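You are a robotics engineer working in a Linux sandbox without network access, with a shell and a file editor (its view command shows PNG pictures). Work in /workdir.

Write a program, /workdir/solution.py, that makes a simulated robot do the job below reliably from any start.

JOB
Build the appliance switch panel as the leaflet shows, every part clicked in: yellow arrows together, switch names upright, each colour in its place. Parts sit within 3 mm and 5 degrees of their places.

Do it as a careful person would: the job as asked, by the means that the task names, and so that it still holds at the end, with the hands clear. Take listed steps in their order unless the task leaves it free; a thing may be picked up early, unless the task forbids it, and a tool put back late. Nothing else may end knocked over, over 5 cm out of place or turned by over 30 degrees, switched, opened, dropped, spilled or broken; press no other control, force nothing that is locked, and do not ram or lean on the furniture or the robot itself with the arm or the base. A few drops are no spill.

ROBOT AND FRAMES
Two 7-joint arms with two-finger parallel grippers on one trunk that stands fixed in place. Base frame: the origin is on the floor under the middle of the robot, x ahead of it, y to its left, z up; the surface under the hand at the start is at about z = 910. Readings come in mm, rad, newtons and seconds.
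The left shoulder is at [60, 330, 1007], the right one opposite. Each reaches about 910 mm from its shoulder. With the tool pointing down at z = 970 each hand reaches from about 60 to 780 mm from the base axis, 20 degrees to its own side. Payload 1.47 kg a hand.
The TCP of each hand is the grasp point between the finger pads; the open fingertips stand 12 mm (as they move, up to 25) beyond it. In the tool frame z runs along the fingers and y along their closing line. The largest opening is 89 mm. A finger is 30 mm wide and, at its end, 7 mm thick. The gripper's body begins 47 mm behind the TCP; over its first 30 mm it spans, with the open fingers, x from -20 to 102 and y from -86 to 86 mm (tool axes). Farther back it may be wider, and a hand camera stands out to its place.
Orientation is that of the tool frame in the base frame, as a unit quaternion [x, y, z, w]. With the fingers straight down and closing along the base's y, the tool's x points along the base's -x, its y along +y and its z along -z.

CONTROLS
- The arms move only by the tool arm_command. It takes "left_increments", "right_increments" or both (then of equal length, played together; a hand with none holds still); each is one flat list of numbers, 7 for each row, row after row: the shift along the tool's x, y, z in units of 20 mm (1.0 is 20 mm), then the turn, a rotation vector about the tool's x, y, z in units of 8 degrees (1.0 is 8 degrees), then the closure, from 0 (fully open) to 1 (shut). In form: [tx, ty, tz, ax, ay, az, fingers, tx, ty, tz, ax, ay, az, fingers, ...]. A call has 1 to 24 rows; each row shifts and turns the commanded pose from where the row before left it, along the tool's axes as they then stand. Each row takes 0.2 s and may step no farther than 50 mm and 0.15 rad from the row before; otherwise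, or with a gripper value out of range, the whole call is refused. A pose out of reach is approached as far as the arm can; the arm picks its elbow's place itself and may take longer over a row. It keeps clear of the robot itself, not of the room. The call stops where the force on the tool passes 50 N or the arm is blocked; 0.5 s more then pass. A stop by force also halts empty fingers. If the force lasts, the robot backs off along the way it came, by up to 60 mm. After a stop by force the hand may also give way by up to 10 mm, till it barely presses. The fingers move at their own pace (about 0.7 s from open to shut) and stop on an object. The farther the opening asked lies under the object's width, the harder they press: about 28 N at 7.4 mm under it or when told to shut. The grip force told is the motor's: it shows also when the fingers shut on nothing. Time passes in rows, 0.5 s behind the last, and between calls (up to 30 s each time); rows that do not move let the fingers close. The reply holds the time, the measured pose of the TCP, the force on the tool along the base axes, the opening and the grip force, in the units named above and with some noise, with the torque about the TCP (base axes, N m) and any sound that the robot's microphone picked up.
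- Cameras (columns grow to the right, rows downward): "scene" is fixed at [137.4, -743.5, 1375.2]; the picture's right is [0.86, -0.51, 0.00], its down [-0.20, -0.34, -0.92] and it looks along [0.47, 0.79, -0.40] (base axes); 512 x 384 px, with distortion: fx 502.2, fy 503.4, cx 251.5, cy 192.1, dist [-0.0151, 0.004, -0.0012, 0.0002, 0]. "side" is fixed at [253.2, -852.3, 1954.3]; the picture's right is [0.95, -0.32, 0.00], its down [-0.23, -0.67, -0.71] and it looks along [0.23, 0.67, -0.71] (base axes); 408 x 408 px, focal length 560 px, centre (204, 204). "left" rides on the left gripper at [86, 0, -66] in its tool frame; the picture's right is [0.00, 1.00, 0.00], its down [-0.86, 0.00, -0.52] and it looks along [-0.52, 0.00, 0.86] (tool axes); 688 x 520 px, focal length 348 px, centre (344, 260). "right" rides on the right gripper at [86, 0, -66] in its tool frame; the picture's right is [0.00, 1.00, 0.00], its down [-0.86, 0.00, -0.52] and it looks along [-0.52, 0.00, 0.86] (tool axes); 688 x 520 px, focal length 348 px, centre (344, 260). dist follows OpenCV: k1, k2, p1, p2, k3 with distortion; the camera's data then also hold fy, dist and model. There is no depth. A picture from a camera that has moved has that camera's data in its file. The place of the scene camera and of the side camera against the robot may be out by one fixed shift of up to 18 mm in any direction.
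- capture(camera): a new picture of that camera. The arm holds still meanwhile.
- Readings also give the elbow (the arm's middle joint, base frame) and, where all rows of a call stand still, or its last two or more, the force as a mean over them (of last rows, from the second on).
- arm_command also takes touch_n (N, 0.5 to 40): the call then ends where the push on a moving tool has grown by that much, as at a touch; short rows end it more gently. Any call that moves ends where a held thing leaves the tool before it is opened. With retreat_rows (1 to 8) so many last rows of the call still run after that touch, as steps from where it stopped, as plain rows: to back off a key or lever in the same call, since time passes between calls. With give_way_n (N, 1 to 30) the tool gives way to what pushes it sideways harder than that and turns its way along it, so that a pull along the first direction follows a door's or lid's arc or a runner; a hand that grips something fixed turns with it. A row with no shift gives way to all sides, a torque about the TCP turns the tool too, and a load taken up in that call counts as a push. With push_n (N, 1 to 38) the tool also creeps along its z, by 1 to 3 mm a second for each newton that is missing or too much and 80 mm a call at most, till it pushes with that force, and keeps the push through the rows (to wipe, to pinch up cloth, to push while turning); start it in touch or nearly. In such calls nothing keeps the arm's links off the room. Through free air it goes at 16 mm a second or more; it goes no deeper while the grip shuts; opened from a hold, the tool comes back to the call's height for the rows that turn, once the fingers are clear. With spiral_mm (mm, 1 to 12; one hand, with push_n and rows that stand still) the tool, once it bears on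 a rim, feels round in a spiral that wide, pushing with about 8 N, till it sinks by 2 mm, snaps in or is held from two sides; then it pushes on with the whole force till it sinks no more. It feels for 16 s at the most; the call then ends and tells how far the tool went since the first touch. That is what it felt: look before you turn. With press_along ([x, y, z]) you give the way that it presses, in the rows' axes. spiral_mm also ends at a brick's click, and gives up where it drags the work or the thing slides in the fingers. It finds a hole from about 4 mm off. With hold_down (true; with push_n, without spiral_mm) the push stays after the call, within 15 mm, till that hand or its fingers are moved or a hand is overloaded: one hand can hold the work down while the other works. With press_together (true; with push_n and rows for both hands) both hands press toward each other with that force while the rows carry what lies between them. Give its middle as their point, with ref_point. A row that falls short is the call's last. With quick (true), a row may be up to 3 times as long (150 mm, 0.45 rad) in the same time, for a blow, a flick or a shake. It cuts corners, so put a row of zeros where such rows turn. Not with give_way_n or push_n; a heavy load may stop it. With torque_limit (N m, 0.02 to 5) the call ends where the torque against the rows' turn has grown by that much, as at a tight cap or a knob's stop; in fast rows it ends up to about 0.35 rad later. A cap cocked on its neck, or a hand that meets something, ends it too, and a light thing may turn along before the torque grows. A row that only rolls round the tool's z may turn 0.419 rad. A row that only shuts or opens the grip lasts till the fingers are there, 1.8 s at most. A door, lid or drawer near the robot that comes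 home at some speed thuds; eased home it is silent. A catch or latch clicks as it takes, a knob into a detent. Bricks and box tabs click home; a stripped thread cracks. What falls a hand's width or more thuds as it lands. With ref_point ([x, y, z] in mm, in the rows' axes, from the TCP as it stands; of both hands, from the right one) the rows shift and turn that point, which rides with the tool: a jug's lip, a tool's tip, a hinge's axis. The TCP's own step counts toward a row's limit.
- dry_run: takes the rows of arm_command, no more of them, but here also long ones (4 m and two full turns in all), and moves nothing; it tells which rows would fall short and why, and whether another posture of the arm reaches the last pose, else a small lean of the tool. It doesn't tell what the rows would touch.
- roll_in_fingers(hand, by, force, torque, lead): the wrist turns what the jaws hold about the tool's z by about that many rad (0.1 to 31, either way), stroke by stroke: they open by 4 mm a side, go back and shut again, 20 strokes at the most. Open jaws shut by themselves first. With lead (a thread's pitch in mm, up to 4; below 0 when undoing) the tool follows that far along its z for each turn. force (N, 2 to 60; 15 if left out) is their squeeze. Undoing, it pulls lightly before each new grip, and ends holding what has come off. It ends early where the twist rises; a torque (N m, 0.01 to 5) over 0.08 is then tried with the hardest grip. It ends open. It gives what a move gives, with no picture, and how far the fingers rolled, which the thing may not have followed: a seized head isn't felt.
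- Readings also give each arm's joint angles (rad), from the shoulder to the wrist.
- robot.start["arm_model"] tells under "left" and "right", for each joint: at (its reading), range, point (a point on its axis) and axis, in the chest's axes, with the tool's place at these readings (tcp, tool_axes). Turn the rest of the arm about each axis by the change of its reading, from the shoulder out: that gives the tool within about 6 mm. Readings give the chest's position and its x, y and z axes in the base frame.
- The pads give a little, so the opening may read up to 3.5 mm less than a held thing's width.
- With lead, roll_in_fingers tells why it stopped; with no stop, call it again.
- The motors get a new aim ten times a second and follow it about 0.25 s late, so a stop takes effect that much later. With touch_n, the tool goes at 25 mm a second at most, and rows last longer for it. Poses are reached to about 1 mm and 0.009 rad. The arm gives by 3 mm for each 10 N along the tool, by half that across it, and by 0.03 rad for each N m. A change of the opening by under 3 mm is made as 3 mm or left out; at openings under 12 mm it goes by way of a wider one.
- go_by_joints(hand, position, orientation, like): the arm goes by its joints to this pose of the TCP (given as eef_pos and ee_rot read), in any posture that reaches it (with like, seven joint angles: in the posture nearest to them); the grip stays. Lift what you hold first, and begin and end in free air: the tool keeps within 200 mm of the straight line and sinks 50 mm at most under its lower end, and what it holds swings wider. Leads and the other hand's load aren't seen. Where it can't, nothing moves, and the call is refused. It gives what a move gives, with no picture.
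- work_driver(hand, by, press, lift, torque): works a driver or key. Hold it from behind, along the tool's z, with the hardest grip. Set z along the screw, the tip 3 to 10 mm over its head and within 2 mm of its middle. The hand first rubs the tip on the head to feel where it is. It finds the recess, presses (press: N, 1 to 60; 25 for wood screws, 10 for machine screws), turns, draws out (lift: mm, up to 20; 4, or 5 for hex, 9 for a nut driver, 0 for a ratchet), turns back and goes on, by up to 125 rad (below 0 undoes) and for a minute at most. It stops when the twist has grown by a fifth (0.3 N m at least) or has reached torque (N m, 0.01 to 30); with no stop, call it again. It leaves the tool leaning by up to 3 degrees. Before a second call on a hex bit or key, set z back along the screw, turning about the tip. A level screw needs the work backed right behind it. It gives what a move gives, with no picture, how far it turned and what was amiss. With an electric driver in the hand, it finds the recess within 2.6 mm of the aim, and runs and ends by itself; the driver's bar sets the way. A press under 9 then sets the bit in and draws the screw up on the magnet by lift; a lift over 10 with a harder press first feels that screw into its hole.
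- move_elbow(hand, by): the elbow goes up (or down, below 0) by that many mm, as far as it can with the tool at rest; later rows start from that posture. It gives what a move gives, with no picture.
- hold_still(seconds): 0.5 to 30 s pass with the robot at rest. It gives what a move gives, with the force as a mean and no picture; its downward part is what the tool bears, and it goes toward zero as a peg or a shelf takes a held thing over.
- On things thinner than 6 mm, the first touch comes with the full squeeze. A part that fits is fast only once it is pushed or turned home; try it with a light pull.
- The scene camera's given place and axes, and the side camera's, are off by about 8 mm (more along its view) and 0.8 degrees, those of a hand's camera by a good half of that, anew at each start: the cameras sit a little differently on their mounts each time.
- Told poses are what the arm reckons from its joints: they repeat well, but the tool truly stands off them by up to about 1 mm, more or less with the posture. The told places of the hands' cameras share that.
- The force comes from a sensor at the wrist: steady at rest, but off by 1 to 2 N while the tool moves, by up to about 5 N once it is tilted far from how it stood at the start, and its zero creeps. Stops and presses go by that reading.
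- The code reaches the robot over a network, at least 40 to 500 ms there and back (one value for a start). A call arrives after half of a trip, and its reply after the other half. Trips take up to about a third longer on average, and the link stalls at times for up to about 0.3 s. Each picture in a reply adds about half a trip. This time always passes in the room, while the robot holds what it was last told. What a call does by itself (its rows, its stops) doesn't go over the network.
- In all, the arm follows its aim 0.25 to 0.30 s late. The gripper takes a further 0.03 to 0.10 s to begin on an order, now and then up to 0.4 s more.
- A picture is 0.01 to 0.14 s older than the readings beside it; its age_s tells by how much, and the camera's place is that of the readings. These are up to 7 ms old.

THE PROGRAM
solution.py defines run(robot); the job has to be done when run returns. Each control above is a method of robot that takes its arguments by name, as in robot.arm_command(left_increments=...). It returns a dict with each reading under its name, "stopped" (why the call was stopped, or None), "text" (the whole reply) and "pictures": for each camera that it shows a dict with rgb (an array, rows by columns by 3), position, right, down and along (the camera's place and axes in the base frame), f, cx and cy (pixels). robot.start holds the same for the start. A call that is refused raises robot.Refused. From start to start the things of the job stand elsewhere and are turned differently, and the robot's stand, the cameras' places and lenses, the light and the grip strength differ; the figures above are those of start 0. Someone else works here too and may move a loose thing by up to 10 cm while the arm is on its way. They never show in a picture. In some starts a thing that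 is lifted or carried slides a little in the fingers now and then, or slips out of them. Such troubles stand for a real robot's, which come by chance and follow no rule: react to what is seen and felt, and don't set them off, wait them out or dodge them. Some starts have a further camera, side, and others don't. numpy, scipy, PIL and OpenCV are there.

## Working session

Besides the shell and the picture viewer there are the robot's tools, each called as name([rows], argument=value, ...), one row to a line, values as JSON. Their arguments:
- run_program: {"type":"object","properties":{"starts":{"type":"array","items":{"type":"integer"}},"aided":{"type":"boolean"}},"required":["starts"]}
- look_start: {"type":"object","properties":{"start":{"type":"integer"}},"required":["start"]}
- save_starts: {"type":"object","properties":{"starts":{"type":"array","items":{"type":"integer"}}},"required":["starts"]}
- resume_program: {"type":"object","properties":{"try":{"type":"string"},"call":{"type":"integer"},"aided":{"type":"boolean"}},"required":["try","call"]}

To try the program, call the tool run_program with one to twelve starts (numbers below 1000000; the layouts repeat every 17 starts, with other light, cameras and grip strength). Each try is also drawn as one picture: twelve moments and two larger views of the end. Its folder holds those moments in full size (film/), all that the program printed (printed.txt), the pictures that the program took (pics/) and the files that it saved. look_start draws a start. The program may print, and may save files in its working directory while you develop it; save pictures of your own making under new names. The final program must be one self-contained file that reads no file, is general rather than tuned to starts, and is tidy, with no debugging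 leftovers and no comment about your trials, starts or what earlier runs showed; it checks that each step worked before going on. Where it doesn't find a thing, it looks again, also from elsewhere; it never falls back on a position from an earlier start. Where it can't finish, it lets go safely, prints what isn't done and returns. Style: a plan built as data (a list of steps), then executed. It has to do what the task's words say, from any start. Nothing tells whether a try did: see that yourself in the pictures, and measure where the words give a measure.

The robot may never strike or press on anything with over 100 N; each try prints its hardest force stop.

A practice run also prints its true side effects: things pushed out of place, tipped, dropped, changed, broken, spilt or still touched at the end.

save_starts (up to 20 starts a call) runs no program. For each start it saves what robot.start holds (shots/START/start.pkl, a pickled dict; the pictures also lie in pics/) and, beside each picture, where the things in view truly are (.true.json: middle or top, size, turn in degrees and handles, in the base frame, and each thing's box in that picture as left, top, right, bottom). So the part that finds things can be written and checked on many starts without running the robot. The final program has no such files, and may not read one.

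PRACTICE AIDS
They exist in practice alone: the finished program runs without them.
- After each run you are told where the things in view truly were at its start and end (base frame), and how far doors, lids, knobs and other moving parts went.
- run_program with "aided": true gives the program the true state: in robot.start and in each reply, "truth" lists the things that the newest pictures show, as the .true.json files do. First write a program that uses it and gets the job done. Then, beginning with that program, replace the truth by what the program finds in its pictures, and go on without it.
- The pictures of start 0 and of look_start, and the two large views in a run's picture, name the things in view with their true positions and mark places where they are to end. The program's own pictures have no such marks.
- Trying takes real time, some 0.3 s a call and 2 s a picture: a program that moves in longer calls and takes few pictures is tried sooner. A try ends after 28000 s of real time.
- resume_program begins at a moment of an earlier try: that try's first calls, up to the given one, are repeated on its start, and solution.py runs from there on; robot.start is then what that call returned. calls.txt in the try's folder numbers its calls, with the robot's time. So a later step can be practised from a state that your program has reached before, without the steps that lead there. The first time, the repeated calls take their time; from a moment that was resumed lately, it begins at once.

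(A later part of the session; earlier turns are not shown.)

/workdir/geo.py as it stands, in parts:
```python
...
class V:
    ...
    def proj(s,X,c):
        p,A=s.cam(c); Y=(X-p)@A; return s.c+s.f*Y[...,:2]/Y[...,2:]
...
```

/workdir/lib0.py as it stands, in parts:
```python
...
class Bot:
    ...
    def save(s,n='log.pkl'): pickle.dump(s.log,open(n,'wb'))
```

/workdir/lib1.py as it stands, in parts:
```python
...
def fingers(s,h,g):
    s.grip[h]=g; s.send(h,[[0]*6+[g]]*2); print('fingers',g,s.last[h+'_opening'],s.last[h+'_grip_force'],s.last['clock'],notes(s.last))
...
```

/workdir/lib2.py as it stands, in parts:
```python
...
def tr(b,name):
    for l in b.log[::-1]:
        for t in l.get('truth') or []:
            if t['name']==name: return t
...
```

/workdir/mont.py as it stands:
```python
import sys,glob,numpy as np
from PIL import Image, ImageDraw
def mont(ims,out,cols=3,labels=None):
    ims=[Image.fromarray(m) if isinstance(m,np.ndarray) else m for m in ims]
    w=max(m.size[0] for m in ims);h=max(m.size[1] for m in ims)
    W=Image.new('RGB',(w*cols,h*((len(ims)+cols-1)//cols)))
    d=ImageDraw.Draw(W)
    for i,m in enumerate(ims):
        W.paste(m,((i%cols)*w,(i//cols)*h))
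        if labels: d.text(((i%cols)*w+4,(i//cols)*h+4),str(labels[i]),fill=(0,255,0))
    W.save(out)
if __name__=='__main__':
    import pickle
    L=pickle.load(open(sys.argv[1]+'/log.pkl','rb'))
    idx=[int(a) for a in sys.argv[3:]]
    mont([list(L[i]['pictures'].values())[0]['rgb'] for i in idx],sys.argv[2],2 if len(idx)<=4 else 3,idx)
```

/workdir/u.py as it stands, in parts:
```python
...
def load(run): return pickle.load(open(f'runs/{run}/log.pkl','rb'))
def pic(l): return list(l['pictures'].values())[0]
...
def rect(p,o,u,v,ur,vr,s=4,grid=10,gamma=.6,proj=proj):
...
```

```bash
cd /workdir; cat runs/017*/printed.txt | grep -v '^move' | grep -v '^fine' | grep -v '^go' | head -30
```

```text
   push p [ 559.6  -19.3 1056.4] F [-1.4 -0.3  3.4] M [-0.05  0.06  0.01] open 38.1 27.4 t 60.4 |  | []
      rel [-23.19   0.58  25.4 ] [-0.2  -1.42  3.4 ]
      rel [-26.61   0.23  21.2 ] [ 1.11 -2.21 -1.2 ]
   push 4 p [ 558.8  -15.7 1049. ] F [-3.1 -2.3  1.2] M [-0.17  0.1   0.03] open 38.1 28.2 t 63.9 |  | []
   push 12 p [ 558.9  -16.  1033.1] F [-2.5 -3.5  4.6] M [-0.1   0.05  0.01] open 38.1 28.1 t 65.6 |  | []
   push 16 p [ 558.8  -15.9 1032.9] F [-5.5 -6.1 15.2] M [-0.17  0.17  0.04] open 38.1 27.6 t 67.4 |  | []
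   push 20 p [ 558.7  -16.3 1031.3] F [-5.6 -5.9 17.9] M [-0.2   0.27 -0.02] open 38.1 28.0 t 69.2 |  | ['heard: snap']
      rel [-26.32   0.76   0.3 ] [ 3.63 -7.28 17.9 ]
   relax p [ 558.8  -16.2 1031.4] F [-2.5 -3.3  0.8] M [ 0.   -0.12 -0.04] open 38.1 28.2 t 71.2 |  | []
fingers 0.4382022471910112 50.6 0.0 72.9 []
     TRUE back box block [599.0, -29.0, 961.0] -70.0 0 [919.0, 1004.0]
fingers 0.5056179775280899 43.5 0.1 80.7 []
fingers 1 25.9 27.7 91.9 []
   down 12 {'touch_n': 2.5} p [357.7 209.4 938.3] F [ 0.  -0.2  0.2] M [ 0.05  0.   -0.03] open 25.9 28.1 t 105.0 | stopped in row 10 (left hand): the force | []
fingers 0.5056179775280899 44.2 0.0 106.4 []
fingers 1 25.9 27.6 118.5 []
     TRUE brown fuse carrier [559.0, -17.0, 1029.0] 110.0 0 [1017.0, 1042.0]
    p [ 557.8  -16.  1053.3] F [-1.4  0.5  1.3] M [ 0.05 -0.01  0.  ] open 25.9 27.9 t 135.9 | stopped in row 2 (left hand): it sank an | ['the left tool went since the first touch: [-0.9, 1.3, -2.6]']
      rel [-26.9    0.01  10.8 ] [-0.95 -1.14  1.3 ]
   push 5 p [ 557.7  -15.9 1053.3] F [-0.7  0.2  4.6] M [0.06 0.   0.  ] open 25.9 28.2 t 137.6 |  | []
   push 9 p [ 557.9  -15.6 1052.4] F [-1.8  1.2  8.5] M [0.07 0.02 0.  ] open 25.9 27.6 t 139.3 |  | []
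   push 12 p [ 558.3  -15.4 1048.8] F [-2.   1.5 10.8] M [ 0.11  0.1  -0.01] open 25.9 27.8 t 141.1 |  | []
   push 15 p [ 558.   -15.6 1048. ] F [-2.2  1.9 14.2] M [0.09 0.09 0.  ] open 25.9 28.5 t 142.9 |  | []
   push 20 p [ 558.4  -15.3 1046.7] F [-3.3  3.  18.5] M [ 0.13  0.16 -0.01] open 25.9 27.7 t 144.6 |  | []
   push 25 p [ 558.7  -15.4 1043.1] F [-3.6  4.2 23.7] M [0.18 0.2  0.  ] open 25.9 28.3 t 146.4 |  | ['heard: snap']
      rel [-27.16   1.06   0.6 ] [-5.18 -1.95 23.7 ]
   relax p [ 559.1  -15.7 1043.1] F [2.1 0.9 0.9] M [ 0.08 -0.09  0.01] open 25.9 28.3 t 148.3 |  | []
     TRUE brown fuse carrier [559.0, -16.0, 1014.0] 110.0 0 [1001.0, 1026.0]
   down -8 {} p [ 558.   -15.8 1047. ] F [  0.1  -0.3 -10.7] M [0.03 0.05 0.01] open 25.9 28.4 t 151.0 |  | []
   down -12 {'touch_n': 6} p [ 558.3  -15.7 1058.7] F [  0.6   0.  -11.4] M [0.07 0.08 0.04] open 25.9 28.0 t 153.3 |  | []
```

```bash
cd /workdir; cat > z1.py <<'EOF'
from u import *
def truths(L):
    T={}
    for l in L:
        for t in l.get('truth') or []:
            k=t['name']
            if k=='fuse module':
                for j in range(9):
                    if k+str(j) not in T or np.hypot(*(np.array(T[k+str(j)]['centre'][:2])-t['centre'][:2]))<6: k+=str(j); break
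            T[k]=t
    return T
def survey(s): return load(('008' if s<9 else '009')+'_start%d'%(s+17))
if __name__=='__main__':
  ims=[]
  for s in range(17):
    L=survey(s); T=truths(L); b=T['switch parts board']; a=np.radians(b['yaw']); u=np.array([np.cos(a),np.sin(a),0]); v=np.array([-np.sin(a),np.cos(a),0]); c=np.array(b['centre'])
    print(s,len(T),[(np.array(T[k]['centre'])-c)@np.array([u,v]).T for k in('grid frame','face plate','switch leaflet')],T['grid frame']['yaw']-b['yaw'],T['switch leaflet']['yaw']-b['yaw'])
    if s in(0,4,9,12):
        c[2]=931; i=min((5,6,7),key=lambda i:abs(pic(L[i])['position'][1]-(c-u*320)[1]))
        ims.append(rect(pic(L[i]),c,u,-v,(-380,-230),(-140,140),s=3,grid=20))
  mont(ims,'v/a.png',4)
  L=load('011_start8'); a=np.radians(-86); u=np.array([np.cos(a),np.sin(a),0]); v=np.array([-np.sin(a),np.cos(a),0])
  L=load('015_start8'); mont([rect(pic(L[0]),np.array([574,-29,933.]),u,-v,(-380,-100),(-140,140),s=2,grid=20),rect(pic(L[12]),np.array([574,-29,933.]),u,-v,(-380,-100),(-140,140),s=2,grid=20),rect(pic(L[3]),np.array([574,-29,933.]),u,-v,(100,380),(-140,140),s=2,grid=20)],'v/b.png',3)
EOF
python3 z1.py; python3 -c "
from PIL import Image
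a=Image.open('v/a.png');b=Image.open('v/b.png');W=Image.new('RGB',(max(a.width,b.width),a.height+b.height));W.paste(a);W.paste(b,(0,a.height));W.save('v/a.png')"
```

```text
0 14 [array([-210.34,  -39.68]), array([214.75, -41.26]), array([-162.37,  306.21])] 0.0 6.0
1 14 [array([-210.74,  -40.33]), array([214.36, -38.75]), array([-14.98, 345.31])] 0.0 2.0
2 14 [array([-210.55,  -40.68]), array([214.79, -38.52]), array([ 43.87, 310.66])] 0.0 -5.0
3 14 [array([-210.55,  -40.68]), array([214.75, -39.52]), array([-28.53, 329.2 ])] 0.0 4.0
4 14 [array([-209.25,  -39.  ]), array([215.43, -40.78]), array([-53.49, 313.63])] 0.0 10.0
5 14 [array([-210.,  -40.]), array([215., -40.]), array([ 19., 307.])] 0.0 4.0
6 14 [array([-210.,  -40.]), array([215., -40.]), array([-31., 319.])] 0.0 4.0
7 14 [array([-210.36,  -38.68]), array([214.77, -42.26]), array([ 94.45, 318.7 ])] 0.0 -8.0
8 14 [array([-210.26,  -39.43]), array([214.66, -41.07]), array([-54.44, 339.62])] 0.0 -1.0
9 14 [array([-209.68,  -41.34]), array([215.48, -38.5 ]), array([ 50.63, 297.95])] 0.0 -4.0
10 14 [array([-209.46,  -41.84]), array([215.36, -39.04]), array([ 20.5 , 300.74])] 0.0 7.0
11 14 [array([-209.47,  -41.33]), array([215.13, -38.7 ]), array([119.44, 342.39])] 0.0 -6.0
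12 14 [array([-210.33,  -39.05]), array([214.08, -42.26]), array([ 25.32, 311.1 ])] 0.0 -13.0
13 14 [array([-210.,  -40.]), array([215., -40.]), array([-47., 305.])] 0.0 3.0
14 14 [array([-210.,  -40.]), array([215., -40.]), array([-33., 305.])] 0.0 -3.0
15 14 [array([-210.33,  -40.43]), array([214.73, -40.08]), array([ 43.05, 271.66])] 0.0 -5.0
16 14 [array([-210.,  -40.]), array([215., -40.]), array([-41., 311.])] 0.0 -9.0
```

View /workdir/v/a.png

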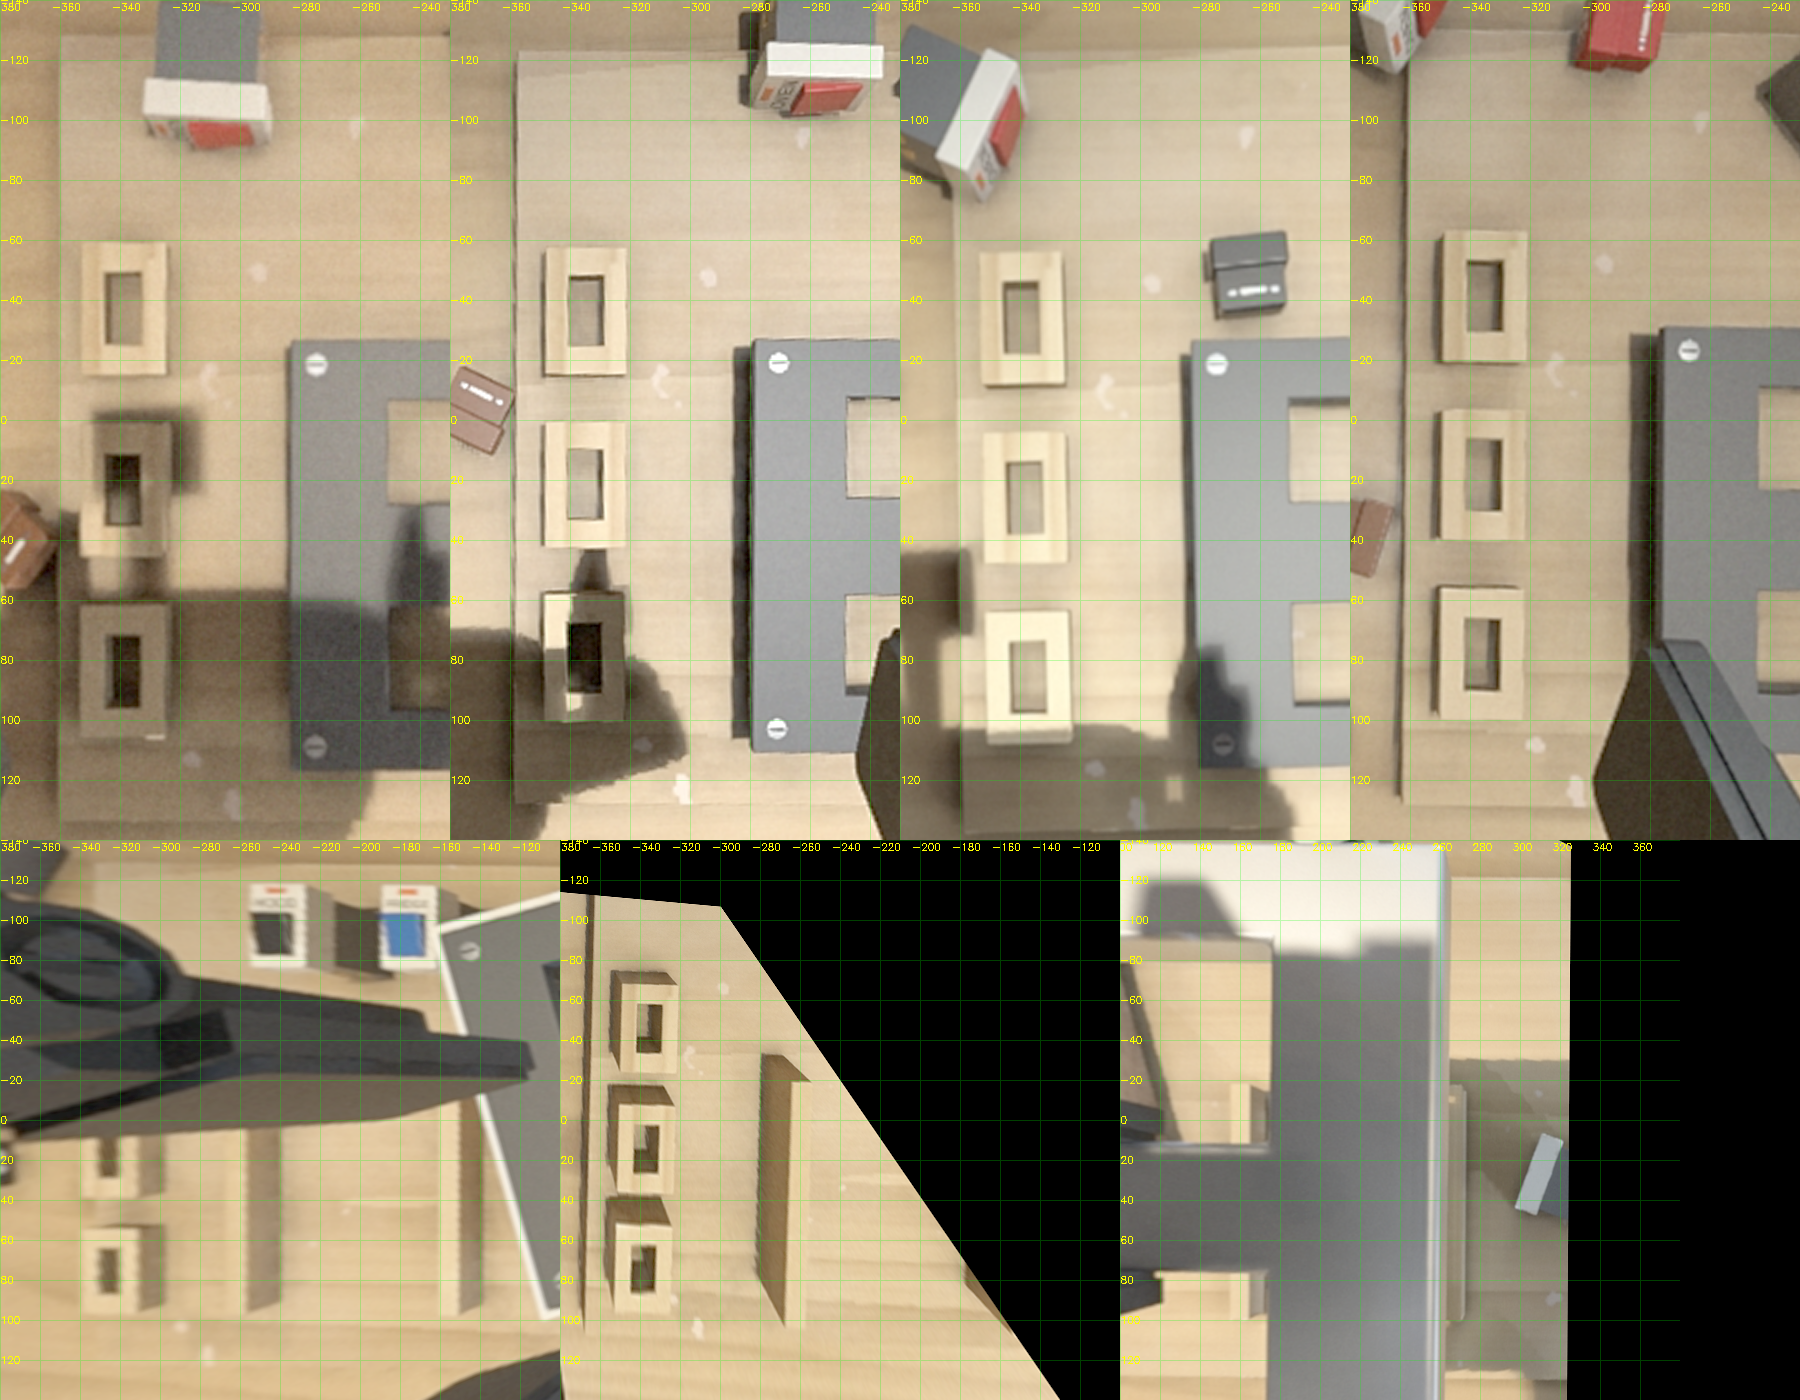

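```bash
cd /workdir; cat > z2.py <<'EOF'
from z1 import *
rng=np.random.default_rng(0)
def samp(p,X):
    uv=proj(p,X); ok=(uv[:,0]>5)&(uv[:,0]<683)&(uv[:,1]>5)&(uv[:,1]<320); uv=uv[ok].astype(int)
    return p['L'][uv[:,1],uv[:,0]]
W=np.full((4*300,5*380,3),255,'u1')
for s in range(17):
    L=survey(s); T=truths(L); cells=[]
    for idx in (range(5,11),):
        P=[pic(L[i]) for i in idx]
        for p in P: p['L']=np.log(cv2.GaussianBlur(p['rgb'].astype('f4'),(0,0),1.2)+6)
        w=np.median(np.concatenate([p['L'][:320].reshape(-1,3)@np.array([[1,-1,0],[0,1,-1],[0,1,0]]).T for p in P[:3]]),0)
        f=lambda c: c@np.array([[1,-1,0],[0,1,-1],[0,1,0]]).T-w
        X=np.c_[rng.uniform(400,780,4000),rng.uniform(-100,600,4000),np.full(4000,915)]
        for k,t in T.items():
            r={'back box block':230,'grid frame':125,'face plate':125,'switch parts board':0,'switch leaflet':0}.get(k,50)
            X=X[np.hypot(*(X[:,:2]-t['centre'][:2]).T)>r]
        im=np.full((300,380,3),255,'u1')
        def plot(c,col):
            for a,b,l in f(c):
                cv2.circle(im,(int(130+(a+b)*130),int(60-l*100)),0,col,-1) if True else 0
                cv2.circle(im,(int(290+a*130),int(60-l*100)),0,col,-1)
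        for p in P: plot(samp(p,X),(200,160,0))
        for k,t in T.items():
            col=(0,0,255) if 'module' in k else (255,0,0) if 'red fuse' in k else (255,0,255) if 'brown' in k else (0,160,0) if 'black fuse' in k else None
            if col:
                for p in P: plot(samp(p,t['centre']+rng.uniform(-1,1,(25,3))*(7 if 'module' in k else 3)),col)
        for x in (130,130-65,290): cv2.line(im,(x,0),(x,300),(128,128,128))
        cv2.putText(im,'%d %s'%(s,w),(0,12),0,.4,(0,0,0))
        W[s//5*300:s//5*300+300,s%5*380:s%5*380+380]=im
cv2.imwrite('v/a.png',W[...,::-1])
EOF
python3 z2.py
```

```text
(no output)
```

View /workdir/v/a.png

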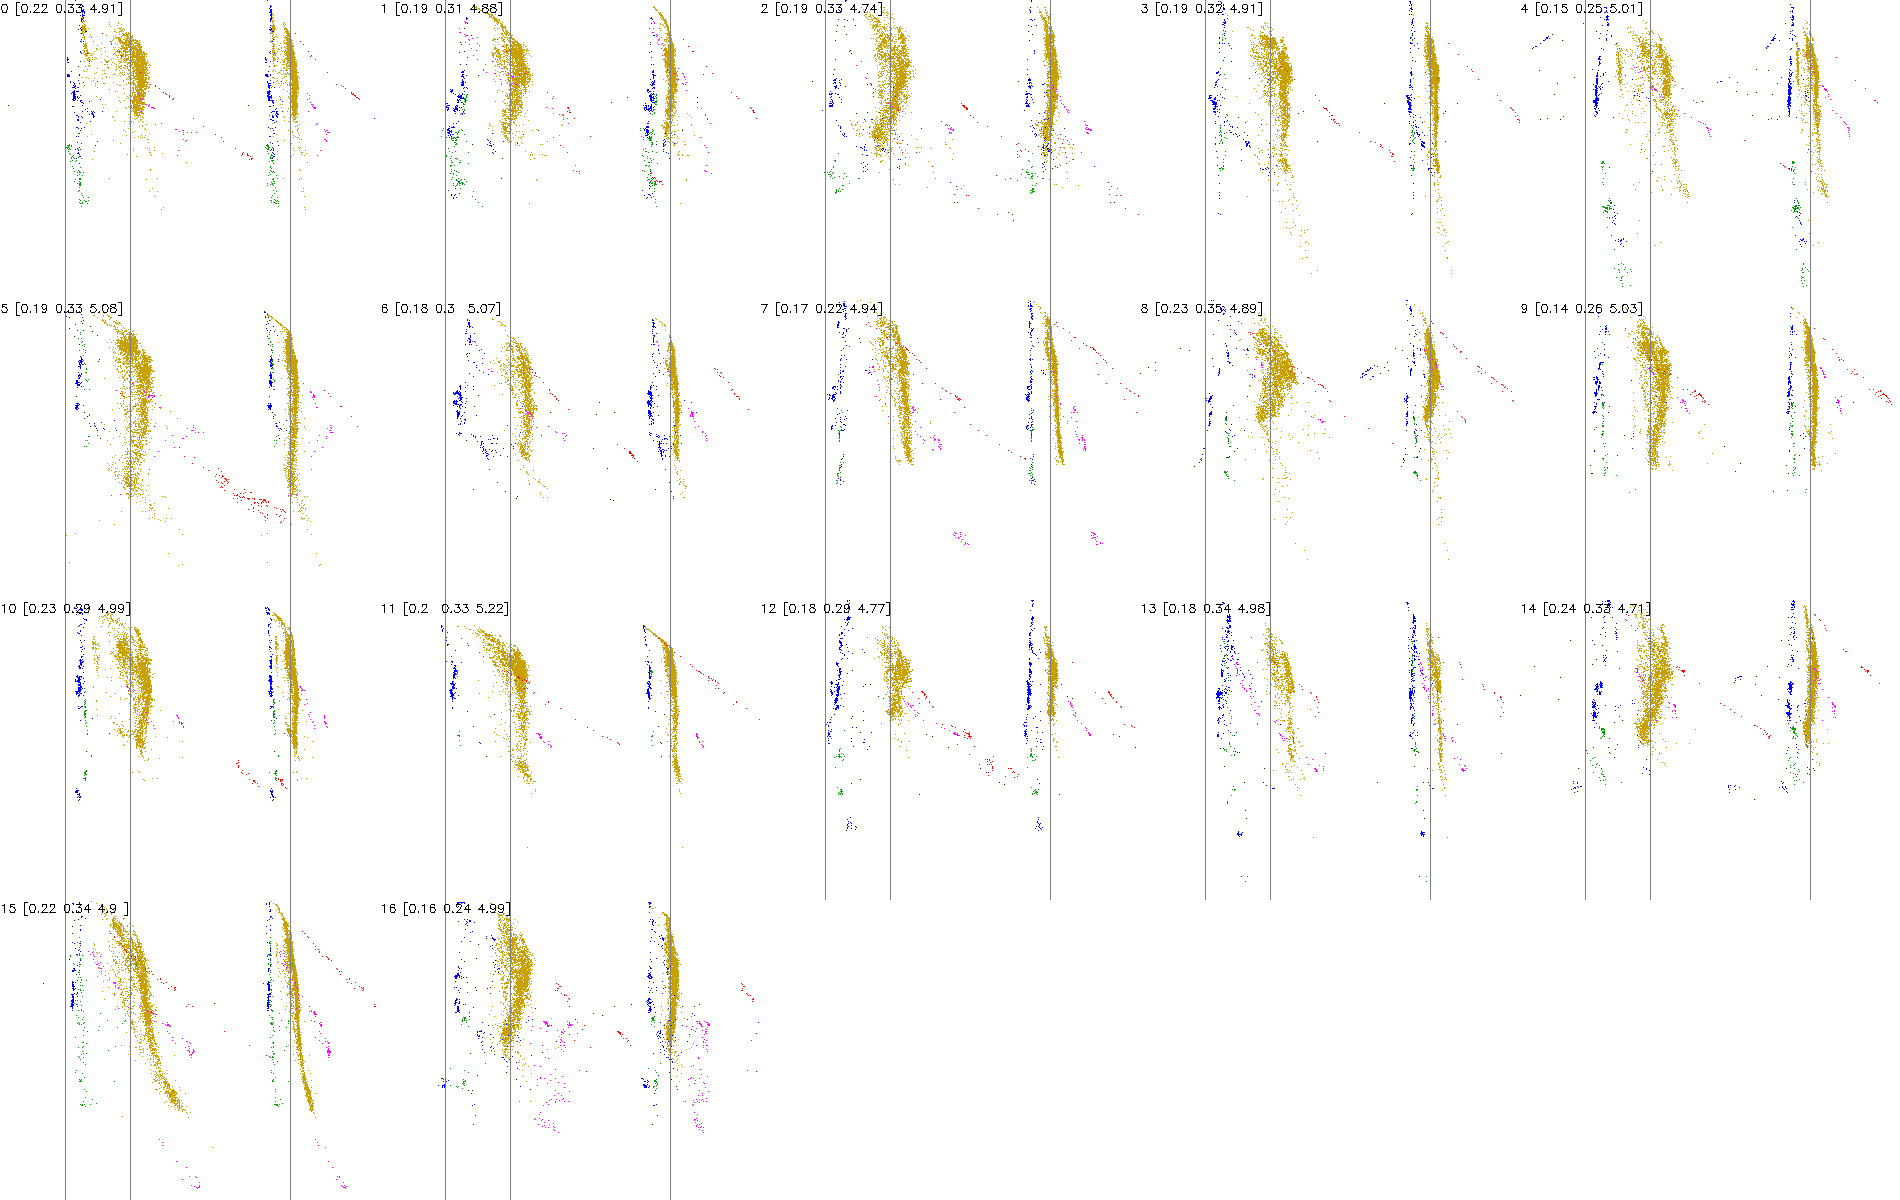

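```bash
mkdir -p /workdir/src; cd /workdir; cat > src/p1.py <<'EOF'
"""Builds the appliance switch panel of the leaflet.

The hand cameras survey the table, and models of the things are fitted to the pictures. Each part
is then picked up, stood upright on the table first if it lies on its side, set into its place and
pressed until it is heard to click. Lengths are in mm, and a pose is a 4 x 4 matrix.
"""
from dataclasses import dataclass, field
from functools import cached_property
from itertools import product

import cv2
import numpy as np
from scipy.spatial.transform import Rotation

# ---------------------------------------------------------------------------------------- poses

X, Y, Z = np.eye(3)
TABLE = 910.0


def pose(axes=np.eye(3), place=np.zeros(3)):
    axes, place = np.asarray(axes, float), np.asarray(place, float)
    result = np.zeros(np.broadcast_shapes(axes.shape[:-2], place.shape[:-1]) + (4, 4))
    result[..., :3, :3], result[..., :3, 3], result[..., 3, 3] = axes, place, 1
    return result


def shift(x=0, y=0, z=0):
    return pose(place=np.stack(np.broadcast_arrays(x, y, z), -1))


def rotation(vector):
    vector = np.asarray(vector, float)
    return Rotation.from_rotvec(vector.reshape(-1, 3)).as_matrix().reshape(vector.shape + (3,))


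def turn(axis, degrees):
    return pose(rotation(np.radians(degrees)[..., None] * axis))


def inverse(at):
    back = np.swapaxes(at[..., :3, :3], -1, -2)
    return pose(back, -(back @ at[..., :3, 3:])[..., 0])


def nudged(at, step):
    """The pose moved by step[:3] and turned about its own origin by step[3:], in base axes."""
    return pose(rotation(step[..., 3:]) @ at[..., :3, :3], at[..., :3, 3] + step[..., :3])


def difference(new, old):
    """The step that nudges the old pose into the new one."""
    spin = Rotation.from_matrix(new[:3, :3] @ old[:3, :3].T).as_rotvec()
    return np.concatenate([new[:3, 3] - old[:3, 3], spin])


def carry(at, points):
    return points @ np.swapaxes(at[..., :3, :3], -1, -2) + at[..., None, :3, 3]


def chain(*sets):
    """Every product of one pose out of each set."""
    result = np.eye(4)[None]
    for poses in sets:
        result = (result[:, None] @ np.reshape(poses, (1, -1, 4, 4))).reshape(-1, 4, 4)
    return result


def grid(*ranges):
    return np.stack(np.meshgrid(*ranges, indexing="ij"), -1).reshape(-1, len(ranges)).astype(float)


def length(vector):
    return np.linalg.norm(vector, axis=-1)


def unit(vector):
    return vector / np.maximum(length(vector), 1e-9)[..., None]


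def dot(a, b):
    return (a * b).sum(-1)


# --------------------------------------------------------------------------------------- shapes

def block(*spans):
    """Lower and upper corner of a box; a span is (from, to), or a half width about zero."""
    return np.array([sorted(span) if np.ndim(span) else (-span, span) for span in spans], float).T


def corners(blocks):
    return np.array([list(product(*one.T)) for one in blocks])


def ring(x, y, z):
    """The four edges of a level rectangle."""
    (x0, y0), (x1, y1) = block(x, y)
    points = [(x0, y0, z), (x1, y0, z), (x1, y1, z), (x0, y1, z)]
    return [(points[i - 1], points[i]) for i in range(4)]


def posts(x, y, top, bottom):
    return [((a * x, b * y, top), (a * x, b * y, bottom)) for a in (-1, 1) for b in (-1, 1)]


def blocked(starts, ends, blocks, inset=0.2):
    """Whether each straight line passes through any of the blocks."""
    way = (ends - starts)[..., None, :]
    way = np.where(np.abs(way) < 1e-9, 1e-9, way)
    near = (blocks[:, 0] + inset - starts[..., None, :]) / way
    far = (blocks[:, 1] - inset - starts[..., None, :]) / way
    enter, leave = np.minimum(near, far).max(-1), np.maximum(near, far).min(-1)
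    return ((enter < leave) & (leave > 0) & (enter < 1)).any(-1)


def sphere_points(count):
    height, around = np.linspace(-1, 1, 2 * count + 1)[1::2], np.arange(count) * 2.39996
    return np.c_[np.sqrt(1 - height ** 2)[:, None] * np.c_[np.cos(around), np.sin(around)], height]


SIGHT_LINES = sphere_points(300)


class Shape:
    """Solid blocks, the edges that show in a picture, and spots on the faces that are not wood.

    The origin is the middle of the front face, z points out of it and y toward the yellow arrow.
    """

    def __init__(self, blocks, edges, spacing, spots=(), contrasts=()):
        self.blocks = np.array(blocks)
        self.corners = corners(self.blocks).reshape(-1, 3)
        self.middle = (self.corners.min(0) + self.corners.max(0)) / 2
        points, tangents = [], []
        for start, end in np.array(edges, float):
            count = max(1, round(length(end - start) / spacing))
            points += list(start + (end - start) * (np.arange(count)[:, None] + 0.6) / (count + 0.2))
            tangents += [unit(end - start)] * count
        self.points, self.tangents = np.array(points), np.array(tangents)
        self.spots = np.reshape(spots, (-1, 3)).astype(float)
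        self.contrasts = np.reshape(contrasts, (-1, 2, 3)).astype(float)   # a light and a dark spot

    @cached_property
    def seen_from(self):
        """For each line of sight, which edge points, spots and contrasts face the camera."""
        def seen(points):
            return ~blocked(points[None], points + 500 * SIGHT_LINES[:, None], self.blocks)
        return seen(self.points), seen(self.spots), seen(self.contrasts[:, 0]) & seen(self.contrasts[:, 1])


def side_spots(x, y, z):
    """Two spots on each side face of a block, at one height."""
    return ([(a * x, b * y / 2, z) for a in (-1, 1) for b in (-1, 1)]
            + [(a * x / 2, b * y, z) for a in (-1, 1) for b in (-1, 1)])


def plug_shape(head, body, head_height, height, face_edges=(), two_tone=False):
    """A head on a narrower body that tapers at its end: a module or a fuse carrier."""
    foot = body[0] - 1.5, body[1] - 1.5
    edges = (ring(*head, 0) + ring(*head, -head_height) + posts(*head, 0, -head_height)
             + posts(*body, -head_height, 2 - height) + ring(body[0] - 0.4, body[1] - 0.4, -height))
    blocks = [block(*head, (-head_height, 0)), block(*body, (1.5 - height, -head_height)),
              block(*foot, (-height, 1.5 - height))]
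    upper = side_spots(*head, -head_height / 2)
    lower = side_spots(*body, -head_height - 6)
    ends = [(a * foot[0] / 2, b * foot[1] / 2, z) for a in (-1, 1) for b in (-1, 1) for z in (0, -height)]
    return Shape(blocks, edges + list(face_edges), height / 7.5,
                 upper + lower + side_spots(*body, 5 - height) + ends, list(zip(upper, lower)) * two_tone)


def grille_shape(half, window_x, window_y, thickness):
    """A square sheet with two windows and a bar between them: the frame or the plate."""
    (near, far), z = window_y, (-thickness, 0)
    blocks, edges = [block(window_x, near, z)], ring(half, half, 0)
    for side in (-1, 1):
        blocks += [block(window_x, (side * far, side * half), z), block((side * window_x, side * half), half, z)]
        edges += ring(window_x, (side * near, side * far), 0)
    spots = [(x, y, 0) for x, y in grid((-55, -20, 20, 55), (-60, 0, 60))] + list(grid((-55, 55), (-30, 30), (0,)))
    return Shape(blocks, edges, 11, spots)


def box_shape():
    walls = [block((s * 70, s * 73), 73, (-45, 0)) for s in (-1, 1)]
    walls += [block(70, (s * 70, s * 73), (-45, 0)) for s in (-1, 1)]
    edges = ring(73, 73, 0) + ring(70, 70, 0) + ring(73, 73, -45) + posts(73, 73, 0, -45) + ring(100, 95, -45)
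    return Shape(walls + [block(100, 95, (-85, -45))], edges, 16, grid((-64, 0, 64), (-64, 0, 64), (-5,)))


def leaflet_shape():
    """The sheet, in its own plane, with its origin at the middle of its lower edge."""
    edges = ring(210, (0, 297), 0) + [((x, 6, 0), (x, 262, 0)) for x in (-102, 0, 102)]
    return Shape([block(212, (-2, 299), (-90, 1))], edges, 25, grid(np.arange(-190, 191, 38), (12, 130, 280), (0,)))


def board_shape():
    """The parts board with its three nests, and the rails for the frame and the plate."""
    nests = [block((-350, -320), (y - 22, y + 22), (0, 13)) for y in (40, -20, -80)]
    rails = [block((x - 6, x + 6), (-101, 21), (0, 14)) for x in (-264, -156, 161, 269)]
    return Shape([block(360, 135, (-9, 0))] + nests + rails, ring(360, 135, 0), 40)


BOX = box_shape()
BOARD = board_shape()
LEAFLET = leaflet_shape()
FRAME = grille_shape(69, 38, (16.3, 49.7), 5)
PLATE = grille_shape(73, 38.7, (12.7, 53.3), 10)
MODULE = plug_shape((12.3, 19), (12.3, 16.2), 10.7, 37, two_tone=True)
CARRIER = plug_shape((7, 13), (5.1, 11), 11, 25)


def fingertip(opening):
    """How far the fingertips stand beyond the tool's centre point."""
    return np.sqrt(55 ** 2 - (opening / 2 - 9) ** 2) - 30.04


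def finger_blocks(opening):
    inner, tip = opening / 2, fingertip(opening)
    sizes = ((15, 7, 0, 11), (15, 12.5, 11, 42), (16, 27, 36, 62))
    return np.array([block(x, (side * inner, side * (inner + thick)), (tip - back, tip - front))
                     for x, thick, front, back in sizes for side in (-1, 1)])


@dataclass(eq=False)
class Thing:
    shape: Shape
    pose: np.ndarray
    views: list = field(default_factory=list)   # the pictures of it since it last moved
    kind: str = ""
    colour: str = ""
    fitted: bool = False

    @property
    def middle(self):
        return carry(self.pose, self.shape.middle[None])[0]


EOF
cat > src/p2.py <<'EOF'
# --------------------------------------------------------------------------------------- seeing

RANDOM = np.random.default_rng(0)
TURNS = 8   # directions that edges are sorted into


class Camera:
    """What is learned about one hand's camera: how it sits on its mount, and how wood looks in it."""

    def __init__(self):
        self.mount = np.eye(4)
        self.wood = None


class View:
    """One picture, with maps of its edges and of what is not wood."""

    def __init__(self, picture, camera, tool, opening):
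        self.camera, self.tool, self.opening = camera, tool, opening
        axes = np.array([picture["right"], picture["down"], picture["along"]], float).T
        self.told = pose(Rotation.from_matrix(axes).as_matrix(), picture["position"])
        self.focal, self.centre = picture["f"], np.array([picture["cx"], picture["cy"]]) - 0.5
        self.rgb = np.asarray(picture["rgb"])
        self.maps = {}

    @property
    def pose(self):
        return self.told @ self.camera.mount

    def project(self, points):
        local = carry(inverse(self.pose), points)
        return self.centre + self.focal * local[..., :2] / np.maximum(local[..., 2:], 1)

    def sample(self, name, points):
        """A map's values at points of the room; zero outside the picture and on the fingers."""
        values = self.map(name)
        pixels = np.clip(np.rint(self.project(points)), 0, np.array(values.shape[1::-1]) - 1).astype(int)
        return values[pixels[..., 1], pixels[..., 0]]

    def map(self, name, *arguments):
        key = (name, *arguments)
        if key not in self.maps:
            self.maps[key] = getattr(self, "_" + name)(*arguments)
        return self.maps[key]

    def _clear(self):
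        clear = np.zeros(self.rgb.shape[:2], np.uint8)
        clear[3:-3, 3:-3] = 1
        for points in corners(finger_blocks(self.opening)):
            cv2.fillConvexPoly(clear, cv2.convexHull(self.project(carry(self.tool, points)).astype(np.int32)), 0)
        return cv2.erode(clear, np.ones((7, 7), np.uint8))

    def _shade(self):
        return np.log(cv2.GaussianBlur(self.rgb.astype(np.float32), (0, 0), 0.7) + 25)

    def _light(self):
        return self.map("shade")[..., 1]

    def tint(self):
        """The logarithms of red over green and of green over blue."""
        logs = np.log(cv2.GaussianBlur(self.rgb.astype(np.float32), (0, 0), 1.2) + 6)
        return logs[..., :2] - logs[..., 1:]

    def _foreign(self):
        """From -1 on wood to 1 on what is greyer or redder than wood."""
        tint = self.tint() - self.camera.wood
        grey = (-tint[..., 0] - tint[..., 1] - 0.27) / 0.09
        red = (tint[..., 0] - 0.6 * tint[..., 1] - 0.09) / 0.05
        return (np.clip(np.maximum(grey, red), -1, 1) * self.map("clear")).astype(np.float16)

    def _edges(self, spread):
        """For each direction, how clear an edge runs within so many pixels, in hundredths."""
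        across, down = (cv2.Sobel(self.map("shade"), -1, *order, scale=1 / 8) for order in ((1, 0), (0, 1)))
        xx, xy, yy = (cv2.GaussianBlur(np.einsum("ijk,ijk->ij", a, b), (0, 0), 0.8)
                      for a, b in ((across, across), (across, down), (down, down)))
        disc = cv2.getStructuringElement(cv2.MORPH_ELLIPSE, (spread // 2 * 2 + 1,) * 2)
        maps = []
        for angle in np.arange(TURNS) * 2 * np.pi / TURNS:
            lean = (yy - xx) * np.float32(np.cos(angle)) - 2 * xy * np.float32(np.sin(angle))
            strength = np.maximum(lean - 0.45 * (xx + yy), 0)
            strength = cv2.dilate(np.sqrt(strength / (strength + 0.006)), disc)
            strength = cv2.GaussianBlur(strength, (0, 0), max(spread / 2.5, 0.3))
            maps.append(((strength - 0.3) * 100 * self.map("clear")).astype(np.int8))
        return np.array(maps)

    def hidden(self, points, things):
        """Which points of the room are out of the picture, or behind the fingers or the things."""
        hidden = self.sample("clear", points) == 0
        for thing in things:
            back = inverse(thing.pose)
            hidden |= blocked(carry(back, points), carry(back, self.pose[None, :3, 3]), thing.shape.blocks)
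        return hidden


def learn_wood(camera, views):
    """Takes the middling tint of the warm-coloured pixels for that of wood."""
    tints = np.concatenate([view.tint()[:320:4, ::4].reshape(-1, 2) for view in views])
    warmth = tints.sum(1)
    camera.wood = np.median(tints[warmth > np.percentile(warmth, 75) - 0.25], 0)


def likeness(shape, poses, views, spread=None):
    """How well the pictures bear out each pose of a shape: by its faces, and by its edges too
    where a spread in pixels is given. One is about the most that a full view adds."""
    total = np.zeros(len(poses))
    for view, first in product(views, range(0, len(poses), 4000)):
        at = poses[first:first + 4000]
        eye = carry(inverse(at), view.pose[None, :3, 3])[:, 0] - shape.middle
        edges, spots, contrasts = (seen[(eye @ SIGHT_LINES.T).argmax(1)] for seen in shape.seen_from)
        score = 0.5 * dot(view.sample("foreign", carry(at, shape.spots)), spots * 1.0) / len(shape.spots)
        if len(shape.contrasts):
            light, dark = (carry(at, shape.contrasts[:, i]) for i in (0, 1))
            step = np.clip((view.sample("light", light) - view.sample("light", dark)) / 0.5, -1, 1)
            score += 0.5 * dot(step, contrasts * view.sample("clear", light)) / len(shape.contrasts)
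        if spread is not None:
            score += 2.5 * dot(edge_strengths(shape, at, view, spread), edges) / len(shape.points)
        total[first:first + 4000] += score
    return total


def edge_strengths(shape, poses, view, spread):
    local = (inverse(view.pose) @ poses).astype(np.float32)
    x, y, z = np.moveaxis(local[:, :3, :3] @ shape.points.T.astype(np.float32) + local[:, :3, 3:], 1, 0)
    dx, dy, dz = np.moveaxis(local[:, :3, :3] @ shape.tangents.T.astype(np.float32), 1, 0)
    x, y = x / np.maximum(z, 1), y / np.maximum(z, 1)
    direction = np.rint(np.arctan2(dy - y * dz, dx - x * dz) * (TURNS / np.pi)).astype(int) % TURNS
    maps = view.map("edges", spread)
    column = np.clip(x * view.focal + view.centre[0] + 0.5, 0, maps.shape[2] - 1).astype(int)
    row = np.clip(y * view.focal + view.centre[1] + 0.5, 0, maps.shape[1] - 1).astype(int)
    return maps[direction, row, column] / 100


def distinct(shape, poses, scores, count, apart):
    """The best poses that differ from each other, half turns about z counting as the same."""
    marks, chosen = carry(poses, shape.corners[[0, 7]]), []
    twins = carry(poses, shape.corners[[0, 7]] * (-1, -1, 1))
    scores = scores.copy()
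    while len(chosen) < count and scores.max() > -np.inf:
        chosen.append(scores.argmax())
        for other in (marks, twins):
            scores[length(other - marks[chosen[-1]]).max(1) < apart] = -np.inf
    return poses[chosen]


def climb(shape, poses, views, spread, shifts, turns, rounds=4, tries=40):
    """Improves each pose by random steps of shrinking size; gives the poses and their scores."""
    centre = pose(place=shape.middle)
    for size in np.geomspace(1, 0.4, rounds):
        steps = RANDOM.normal(size=(len(poses), tries, 6)) * np.r_[shifts, np.radians(turns)] * size
        steps[:, 0] = 0
        trials = nudged(poses[:, None] @ centre, steps) @ inverse(centre)
        scores = likeness(shape, trials.reshape(-1, 4, 4), views, spread).reshape(len(poses), tries)
        poses = trials[np.arange(len(poses)), scores.argmax(1)]
    return poses, scores.max(1)


def edge_offsets(thing, view, reach, others):
    """Seeks each edge point that shows within reach pixels across its edge.

    Gives how far off the edge lies, and how that changes with the thing's pose and the camera's.
    Points for which no edge is found get an offset that is not a number.
    """
    points = carry(thing.pose, thing.shape.points)
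    shown = ~view.hidden(points, [thing, *others]) & (points[:, 2] > TABLE - 3)
    points, tangents = points[shown], thing.shape.tangents[shown] @ thing.pose[:3, :3].T
    if not len(points):
        return np.zeros(0), np.zeros((0, 6)), np.zeros((0, 6))
    pixels = view.project(points)
    along = unit(view.project(points + 0.1 * tangents) - pixels)
    across = along[:, ::-1] * (1, -1)
    steps = np.arange(-reach - 1, reach + 1.1, 0.5)
    line = pixels[:, None] + across[:, None] * steps[:, None]
    profile = sum(cv2.remap(view.map("shade"), (line + side * along[:, None]).astype(np.float32), None,
                            cv2.INTER_LINEAR) for side in (-2, 0, 2)) / 3
    slope = length(profile[:, 2:] - profile[:, :-2])
    before, here, after = slope[:, :-2], slope[:, 1:-1], slope[:, 2:]
    steps = steps[2:-2]
    merit = (here >= after) * (here > before) * np.minimum(here, 0.2) * np.exp(-2 * (steps / reach) ** 2)
    best = np.arange(len(points)), merit.argmax(1)
    between = 0.25 * (before - after)[best] / np.minimum((before - 2 * here + after)[best], -1e-6)
    offsets = np.where(merit[best] > 0.022, steps[best[1]] + np.clip(between, -0.5, 0.5), np.nan)

    local = carry(inverse(view.pose), points)
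    in_camera = np.c_[across, -dot(across, local[:, :2]) / local[:, 2]] * view.focal / local[:, 2:]
    in_room = in_camera @ view.pose[:3, :3].T
    return (offsets, np.c_[in_room, np.cross(points - thing.pose[:3, 3], in_room)],
            -np.c_[in_camera, np.cross(local, in_camera)])


def stiffness(shifts, turns, axes=np.eye(3)):
    """The weight of a belief that a pose is right within so many mm and degrees along the axes."""
    both = np.kron(np.eye(2), axes)
    return both @ np.diag(1 / np.r_[np.ones(3) * shifts, np.radians(np.ones(3) * turns)] ** 2) @ both.T


def align(things, views, beliefs, reaches=(4, 3, 2), others=(), cameras=()):
    """Fits the poses of the things, and the mounts of the given cameras, to the edges in the views."""
    believed = [thing.pose for thing in things]
    size = 6 * (len(things) + len(cameras))
    for reach in reaches:
        offsets, slopes = [], []
        for (i, thing), view in product(enumerate(things), views):
            found, by_pose, by_mount = edge_offsets(thing, view, reach, [*others, *things[:i], *things[i + 1:]])
            slope = np.zeros((len(found), size // 6, 6))
            slope[:, i] = by_pose
            if view.camera in cameras:
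                slope[:, len(things) + cameras.index(view.camera)] = by_mount
            offsets.append(found[np.isfinite(found)])
            slopes.append(slope[np.isfinite(found)].reshape(-1, size))
        offsets, slopes = np.concatenate(offsets), np.concatenate(slopes)
        weight, pull, step = np.zeros((size, size)), np.zeros(size), np.zeros(size)
        priors = [(belief, difference(old, thing.pose)) for thing, old, belief in zip(things, believed, beliefs)]
        priors += [(stiffness(4, 0.5), difference(np.eye(4), camera.mount)) for camera in cameras]
        for i, (belief, gap) in enumerate(priors):
            weight[6 * i:6 * i + 6, 6 * i:6 * i + 6], pull[6 * i:6 * i + 6] = belief, belief @ gap
        for tolerance in np.geomspace(reach / 2, max(0.6, reach / 6), 5):
            trusted = slopes.T / (1 + ((offsets - slopes @ step) / tolerance) ** 2)
            step = np.linalg.solve(weight + trusted @ slopes, pull + trusted @ offsets)
        for thing, change in zip(things, step.reshape(-1, 6)):
            thing.pose = nudged(thing.pose, change)
        for camera, change in zip(cameras, step.reshape(-1, 6)[len(things):]):
            camera.mount = camera.mount @ nudged(np.eye(4), change)


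def agreement(thing, views, others=(), within=1.5):
    """The share of the thing's edge points in sight that lie on an edge of the pictures."""
    offsets = np.concatenate([edge_offsets(thing, view, 3, others)[0] for view in views])
    return np.sum(np.abs(offsets) < within) / max(len(offsets), 15)


def find_large(shape, views, stance, yaws, area=((330, 800), (-520, 560)), step=8):
    """Finds a large thing anywhere in an area, given its height and tilt as a pose."""
    places = grid(*(np.arange(low, high + 1, step) for low, high in area), (0,))
    rough = chain(pose(place=places), turn(Z, yaws[::5]), stance)
    cover = sum(view.sample("foreign", carry(rough, shape.spots)).astype(np.float32) for view in views)
    cover = np.clip(cover, -1, 1).mean(1).reshape(len(places), -1).max(1)
    seeds = chain(pose(place=places[np.argsort(-cover)[:len(places) // 8]]), turn(Z, yaws), stance)
    best = distinct(shape, seeds, likeness(shape, seeds, views, 10), 12, 20)
    best, scores = climb(shape, best, views, 5, (3, 3, 1.5), (0.3, 0.3, 2))
    return Thing(shape, best[scores.argmax()], list(views))


EOF
cat > t1.py <<'EOF'
import time,sys
exec(open('src/p1.py').read()+open('src/p2.py').read())
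from z1 import truths,survey
from mont import mont
np.set_printoptions(precision=1,suppress=True,linewidth=200)
def mkviews(L):
    cams={'left':Camera(),'right':Camera()}; V=[]
    for l in L:
        h,p=list(l['pictures'].items())[0]; s=l['state']
        V.append(View(p,cams[h],pose(Rotation.from_quat(s[h+'_ee_rot']).as_matrix(),s[h+'_eef_pos']),s[h+'_opening']))
    return cams,V
def yaw(T): return np.degrees(np.arctan2(T[1,0],T[0,0]))
def err(t,tr,m): 
    d=np.r_[t.middle-tr['centre'],(yaw(t.pose)-tr['yaw']+m/2)%m-m/2]; d[2]=t.pose[2,3]-tr['foot_top_z'][1]; return d
def draw(v,things,im=None,col=(0,255,0)):
    im=v.rgb.copy() if im is None else im
    for t in things:
        P=carry(t.pose,t.shape.points); ok=~v.hidden(P,things)
        for q in v.project(P)[ok]: cv2.circle(im,(int(q[0]*8),int(q[1]*8)),8,col,-1,cv2.LINE_AA,3)
    return im
if __name__=='__main__':
  for s in map(int,sys.argv[1:]):
    L=survey(s); T=truths(L); cams,V=mkviews(L); t0=time.time()
    for h,c in cams.items(): learn_wood(c,[v for v in V[2:] if v.camera is c])
    top=[V[i] for i in(5,6,7,15,16,17)]
    fr=find_large(FRAME,top,shift(z=938),np.arange(0,180,6.))
    pl=find_large(PLATE,top,shift(z=943),np.arange(0,180,6.))
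    bx=find_large(BOX,top,shift(z=1004),np.arange(0,180,6.))
    lf=find_large(LEAFLET,[V[i] for i in(2,12,9,10,19,20)],shift(z=910)@turn(X,63.3),np.arange(-110,-69,2.),((700,950),(-300,300)))
    print(s,'%.1f'%(time.time()-t0),err(fr,T['grid frame'],180),err(pl,T['face plate'],180),err(bx,T['back box block'],180),err(lf,T['switch leaflet'],360),flush=True)
EOF
python3 t1.py 0 1 2 3 4 5 6 7 8 & python3 t1.py 9 10 11 12 13 14 15 16; wait
```

```text
0 11.1 [-3.2  2.3 -0.6  0.3] [ 1.8 -1.5  0.6  0.7] [ 2.  -1.2 -0.3  0.1] [  17.1  -17.4 -265.   -25. ]
9 11.0 [-1.6  2.7  1.   0.5] [ 0.  -0.4  2.6  0. ] [-0.5  1.2  2.3  0.6] [  69.1  -43.4 -265.   -14. ]
1 11.3 [-1.5 -4.2 -1.7  0. ] [ 3.2 -0.7 -6.3  0.5] [ 1.7 -1.2 -1.2  0.9] [  63.1 -219.4 -265.   -23. ]
10 11.4 [ 2.9  1.  -2.4  0.2] [ 1.1  0.9 -3.   0.1] [ 2.9  0.3 -1.4  0.6] [ 184.1  -12.4 -265.   -20. ]
11 11.5 [  46.6 -419.1    4.3    0.8] [-3.4  3.9 -2.3 -0. ] [-1.9  2.5  0.3  0.3] [  77.1  -97.4 -265.   -20. ]
2 11.6 [-0.7 -0.8  3.4 -0.3] [-0.3 -0.4 -2.1  0.2] [ 0.4 -0.6  2.2 -0.2] [ 151.1 -179.4 -265.   -17. ]
3 10.5 [-2.  -4.7 -2.   0.7] [-0.6 -0.2 -6.1 -0.5] [-1.3 -3.2  0.4  1. ] [ 143.1 -352.4 -265.   -26. ]
12 10.5 [  20.9 -425.7   -2.8    0.1] [ 1.7 -1.2 -4.9 -1.6] [-1.9 -2.5 -1.7 -0.5] [ 143.1 -261.4 -265.   -10. ]
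13 9.5 [ 0.5  3.1 -4.4  0.1] [-0.9  2.4 -3.5  0.1] [ 0.7  3.9 -3.7  0.5] [  75.1 -123.4 -265.   -23. ]
4 9.7 [-2.   0.6 -5.  -0.8] [-3.2 -1.5 -3.3 -1.4] [-3.5 -1.6 -4.3  0.5] [ 175.1  -56.4 -265.   -27. ]
5 9.9 [ 5.2  1.8 -3.8  0.4] [ 4.3 -3.3 -1.1 -0.1] [ 4.8 -5.   1.1  0.2] [ 145.1 -251.4 -265.   -24. ]
14 10.2 [ 2.6 -4.7 -1.8 -0. ] [-1.2  0.1  3.5 -0.1] [-1.9  1.5  4.3  0.8] [ 147.1 -319.4 -265.   -17. ]
15 9.1 [-3.4 -2.9 -5.2 -0.1] [-0.6 -0.  -7.7  0.1] [-5.1 -1.1 -3.5  0.9] [ 179.1 -102.4 -265.   -19. ]
6 9.2 [-1.2 -2.6  1.  -0.2] [ 3.2  0.8 -6.5 -0.7] [ 0.3 -2.3 -2.6 -0.1] [ 125.1 -313.4 -265.   -24. ]
16 9.6 [ 0.9 -6.4  0.7 -0.4] [-1.8 -1.  -5.8  0.9] [-0.7 -5.3 -0.6 -0.1] [ 133.1 -295.4 -265.   -11. ]
7 9.8 [-1.2 -0.1 -2.8 -0.5] [-1.9  0.6 -5.7 -1.4] [-1.5  0.  -7.3  0.4] [ 145.1 -158.4 -265.   -11. ]
8 4.6 [ 2.3  2.1 -3.7  0.5] [ 1.2 -2.7 -1.7 -0. ] [ 1.4  1.8 -1.7 -0.5] [ 123.1 -337.4 -265.   -23. ]
```

```bash
cd /workdir; cat > t2.py <<'EOF'
from t1 import *
ims=[]
for s in (0,8,11):
    L=survey(s); T=truths(L); cams,V=mkviews(L)
    for h,c in cams.items(): learn_wood(c,[v for v in V[2:] if v.camera is c])
    t=T['switch leaflet']
    lf=Thing(LEAFLET,shift(*t['centre'][:2],910)@turn(Z,t['yaw'])@shift(y=-96)@turn(X,63.3))
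    for i in (2,12): ims.append(draw(V[i],[lf]))
    ims.append(np.repeat(((V[2].map('foreign')+1)*127).astype('u1')[...,None],3,2))
mont(ims,'v/a.png',3)
EOF
python3 t2.py
```

```text
(no output)
```

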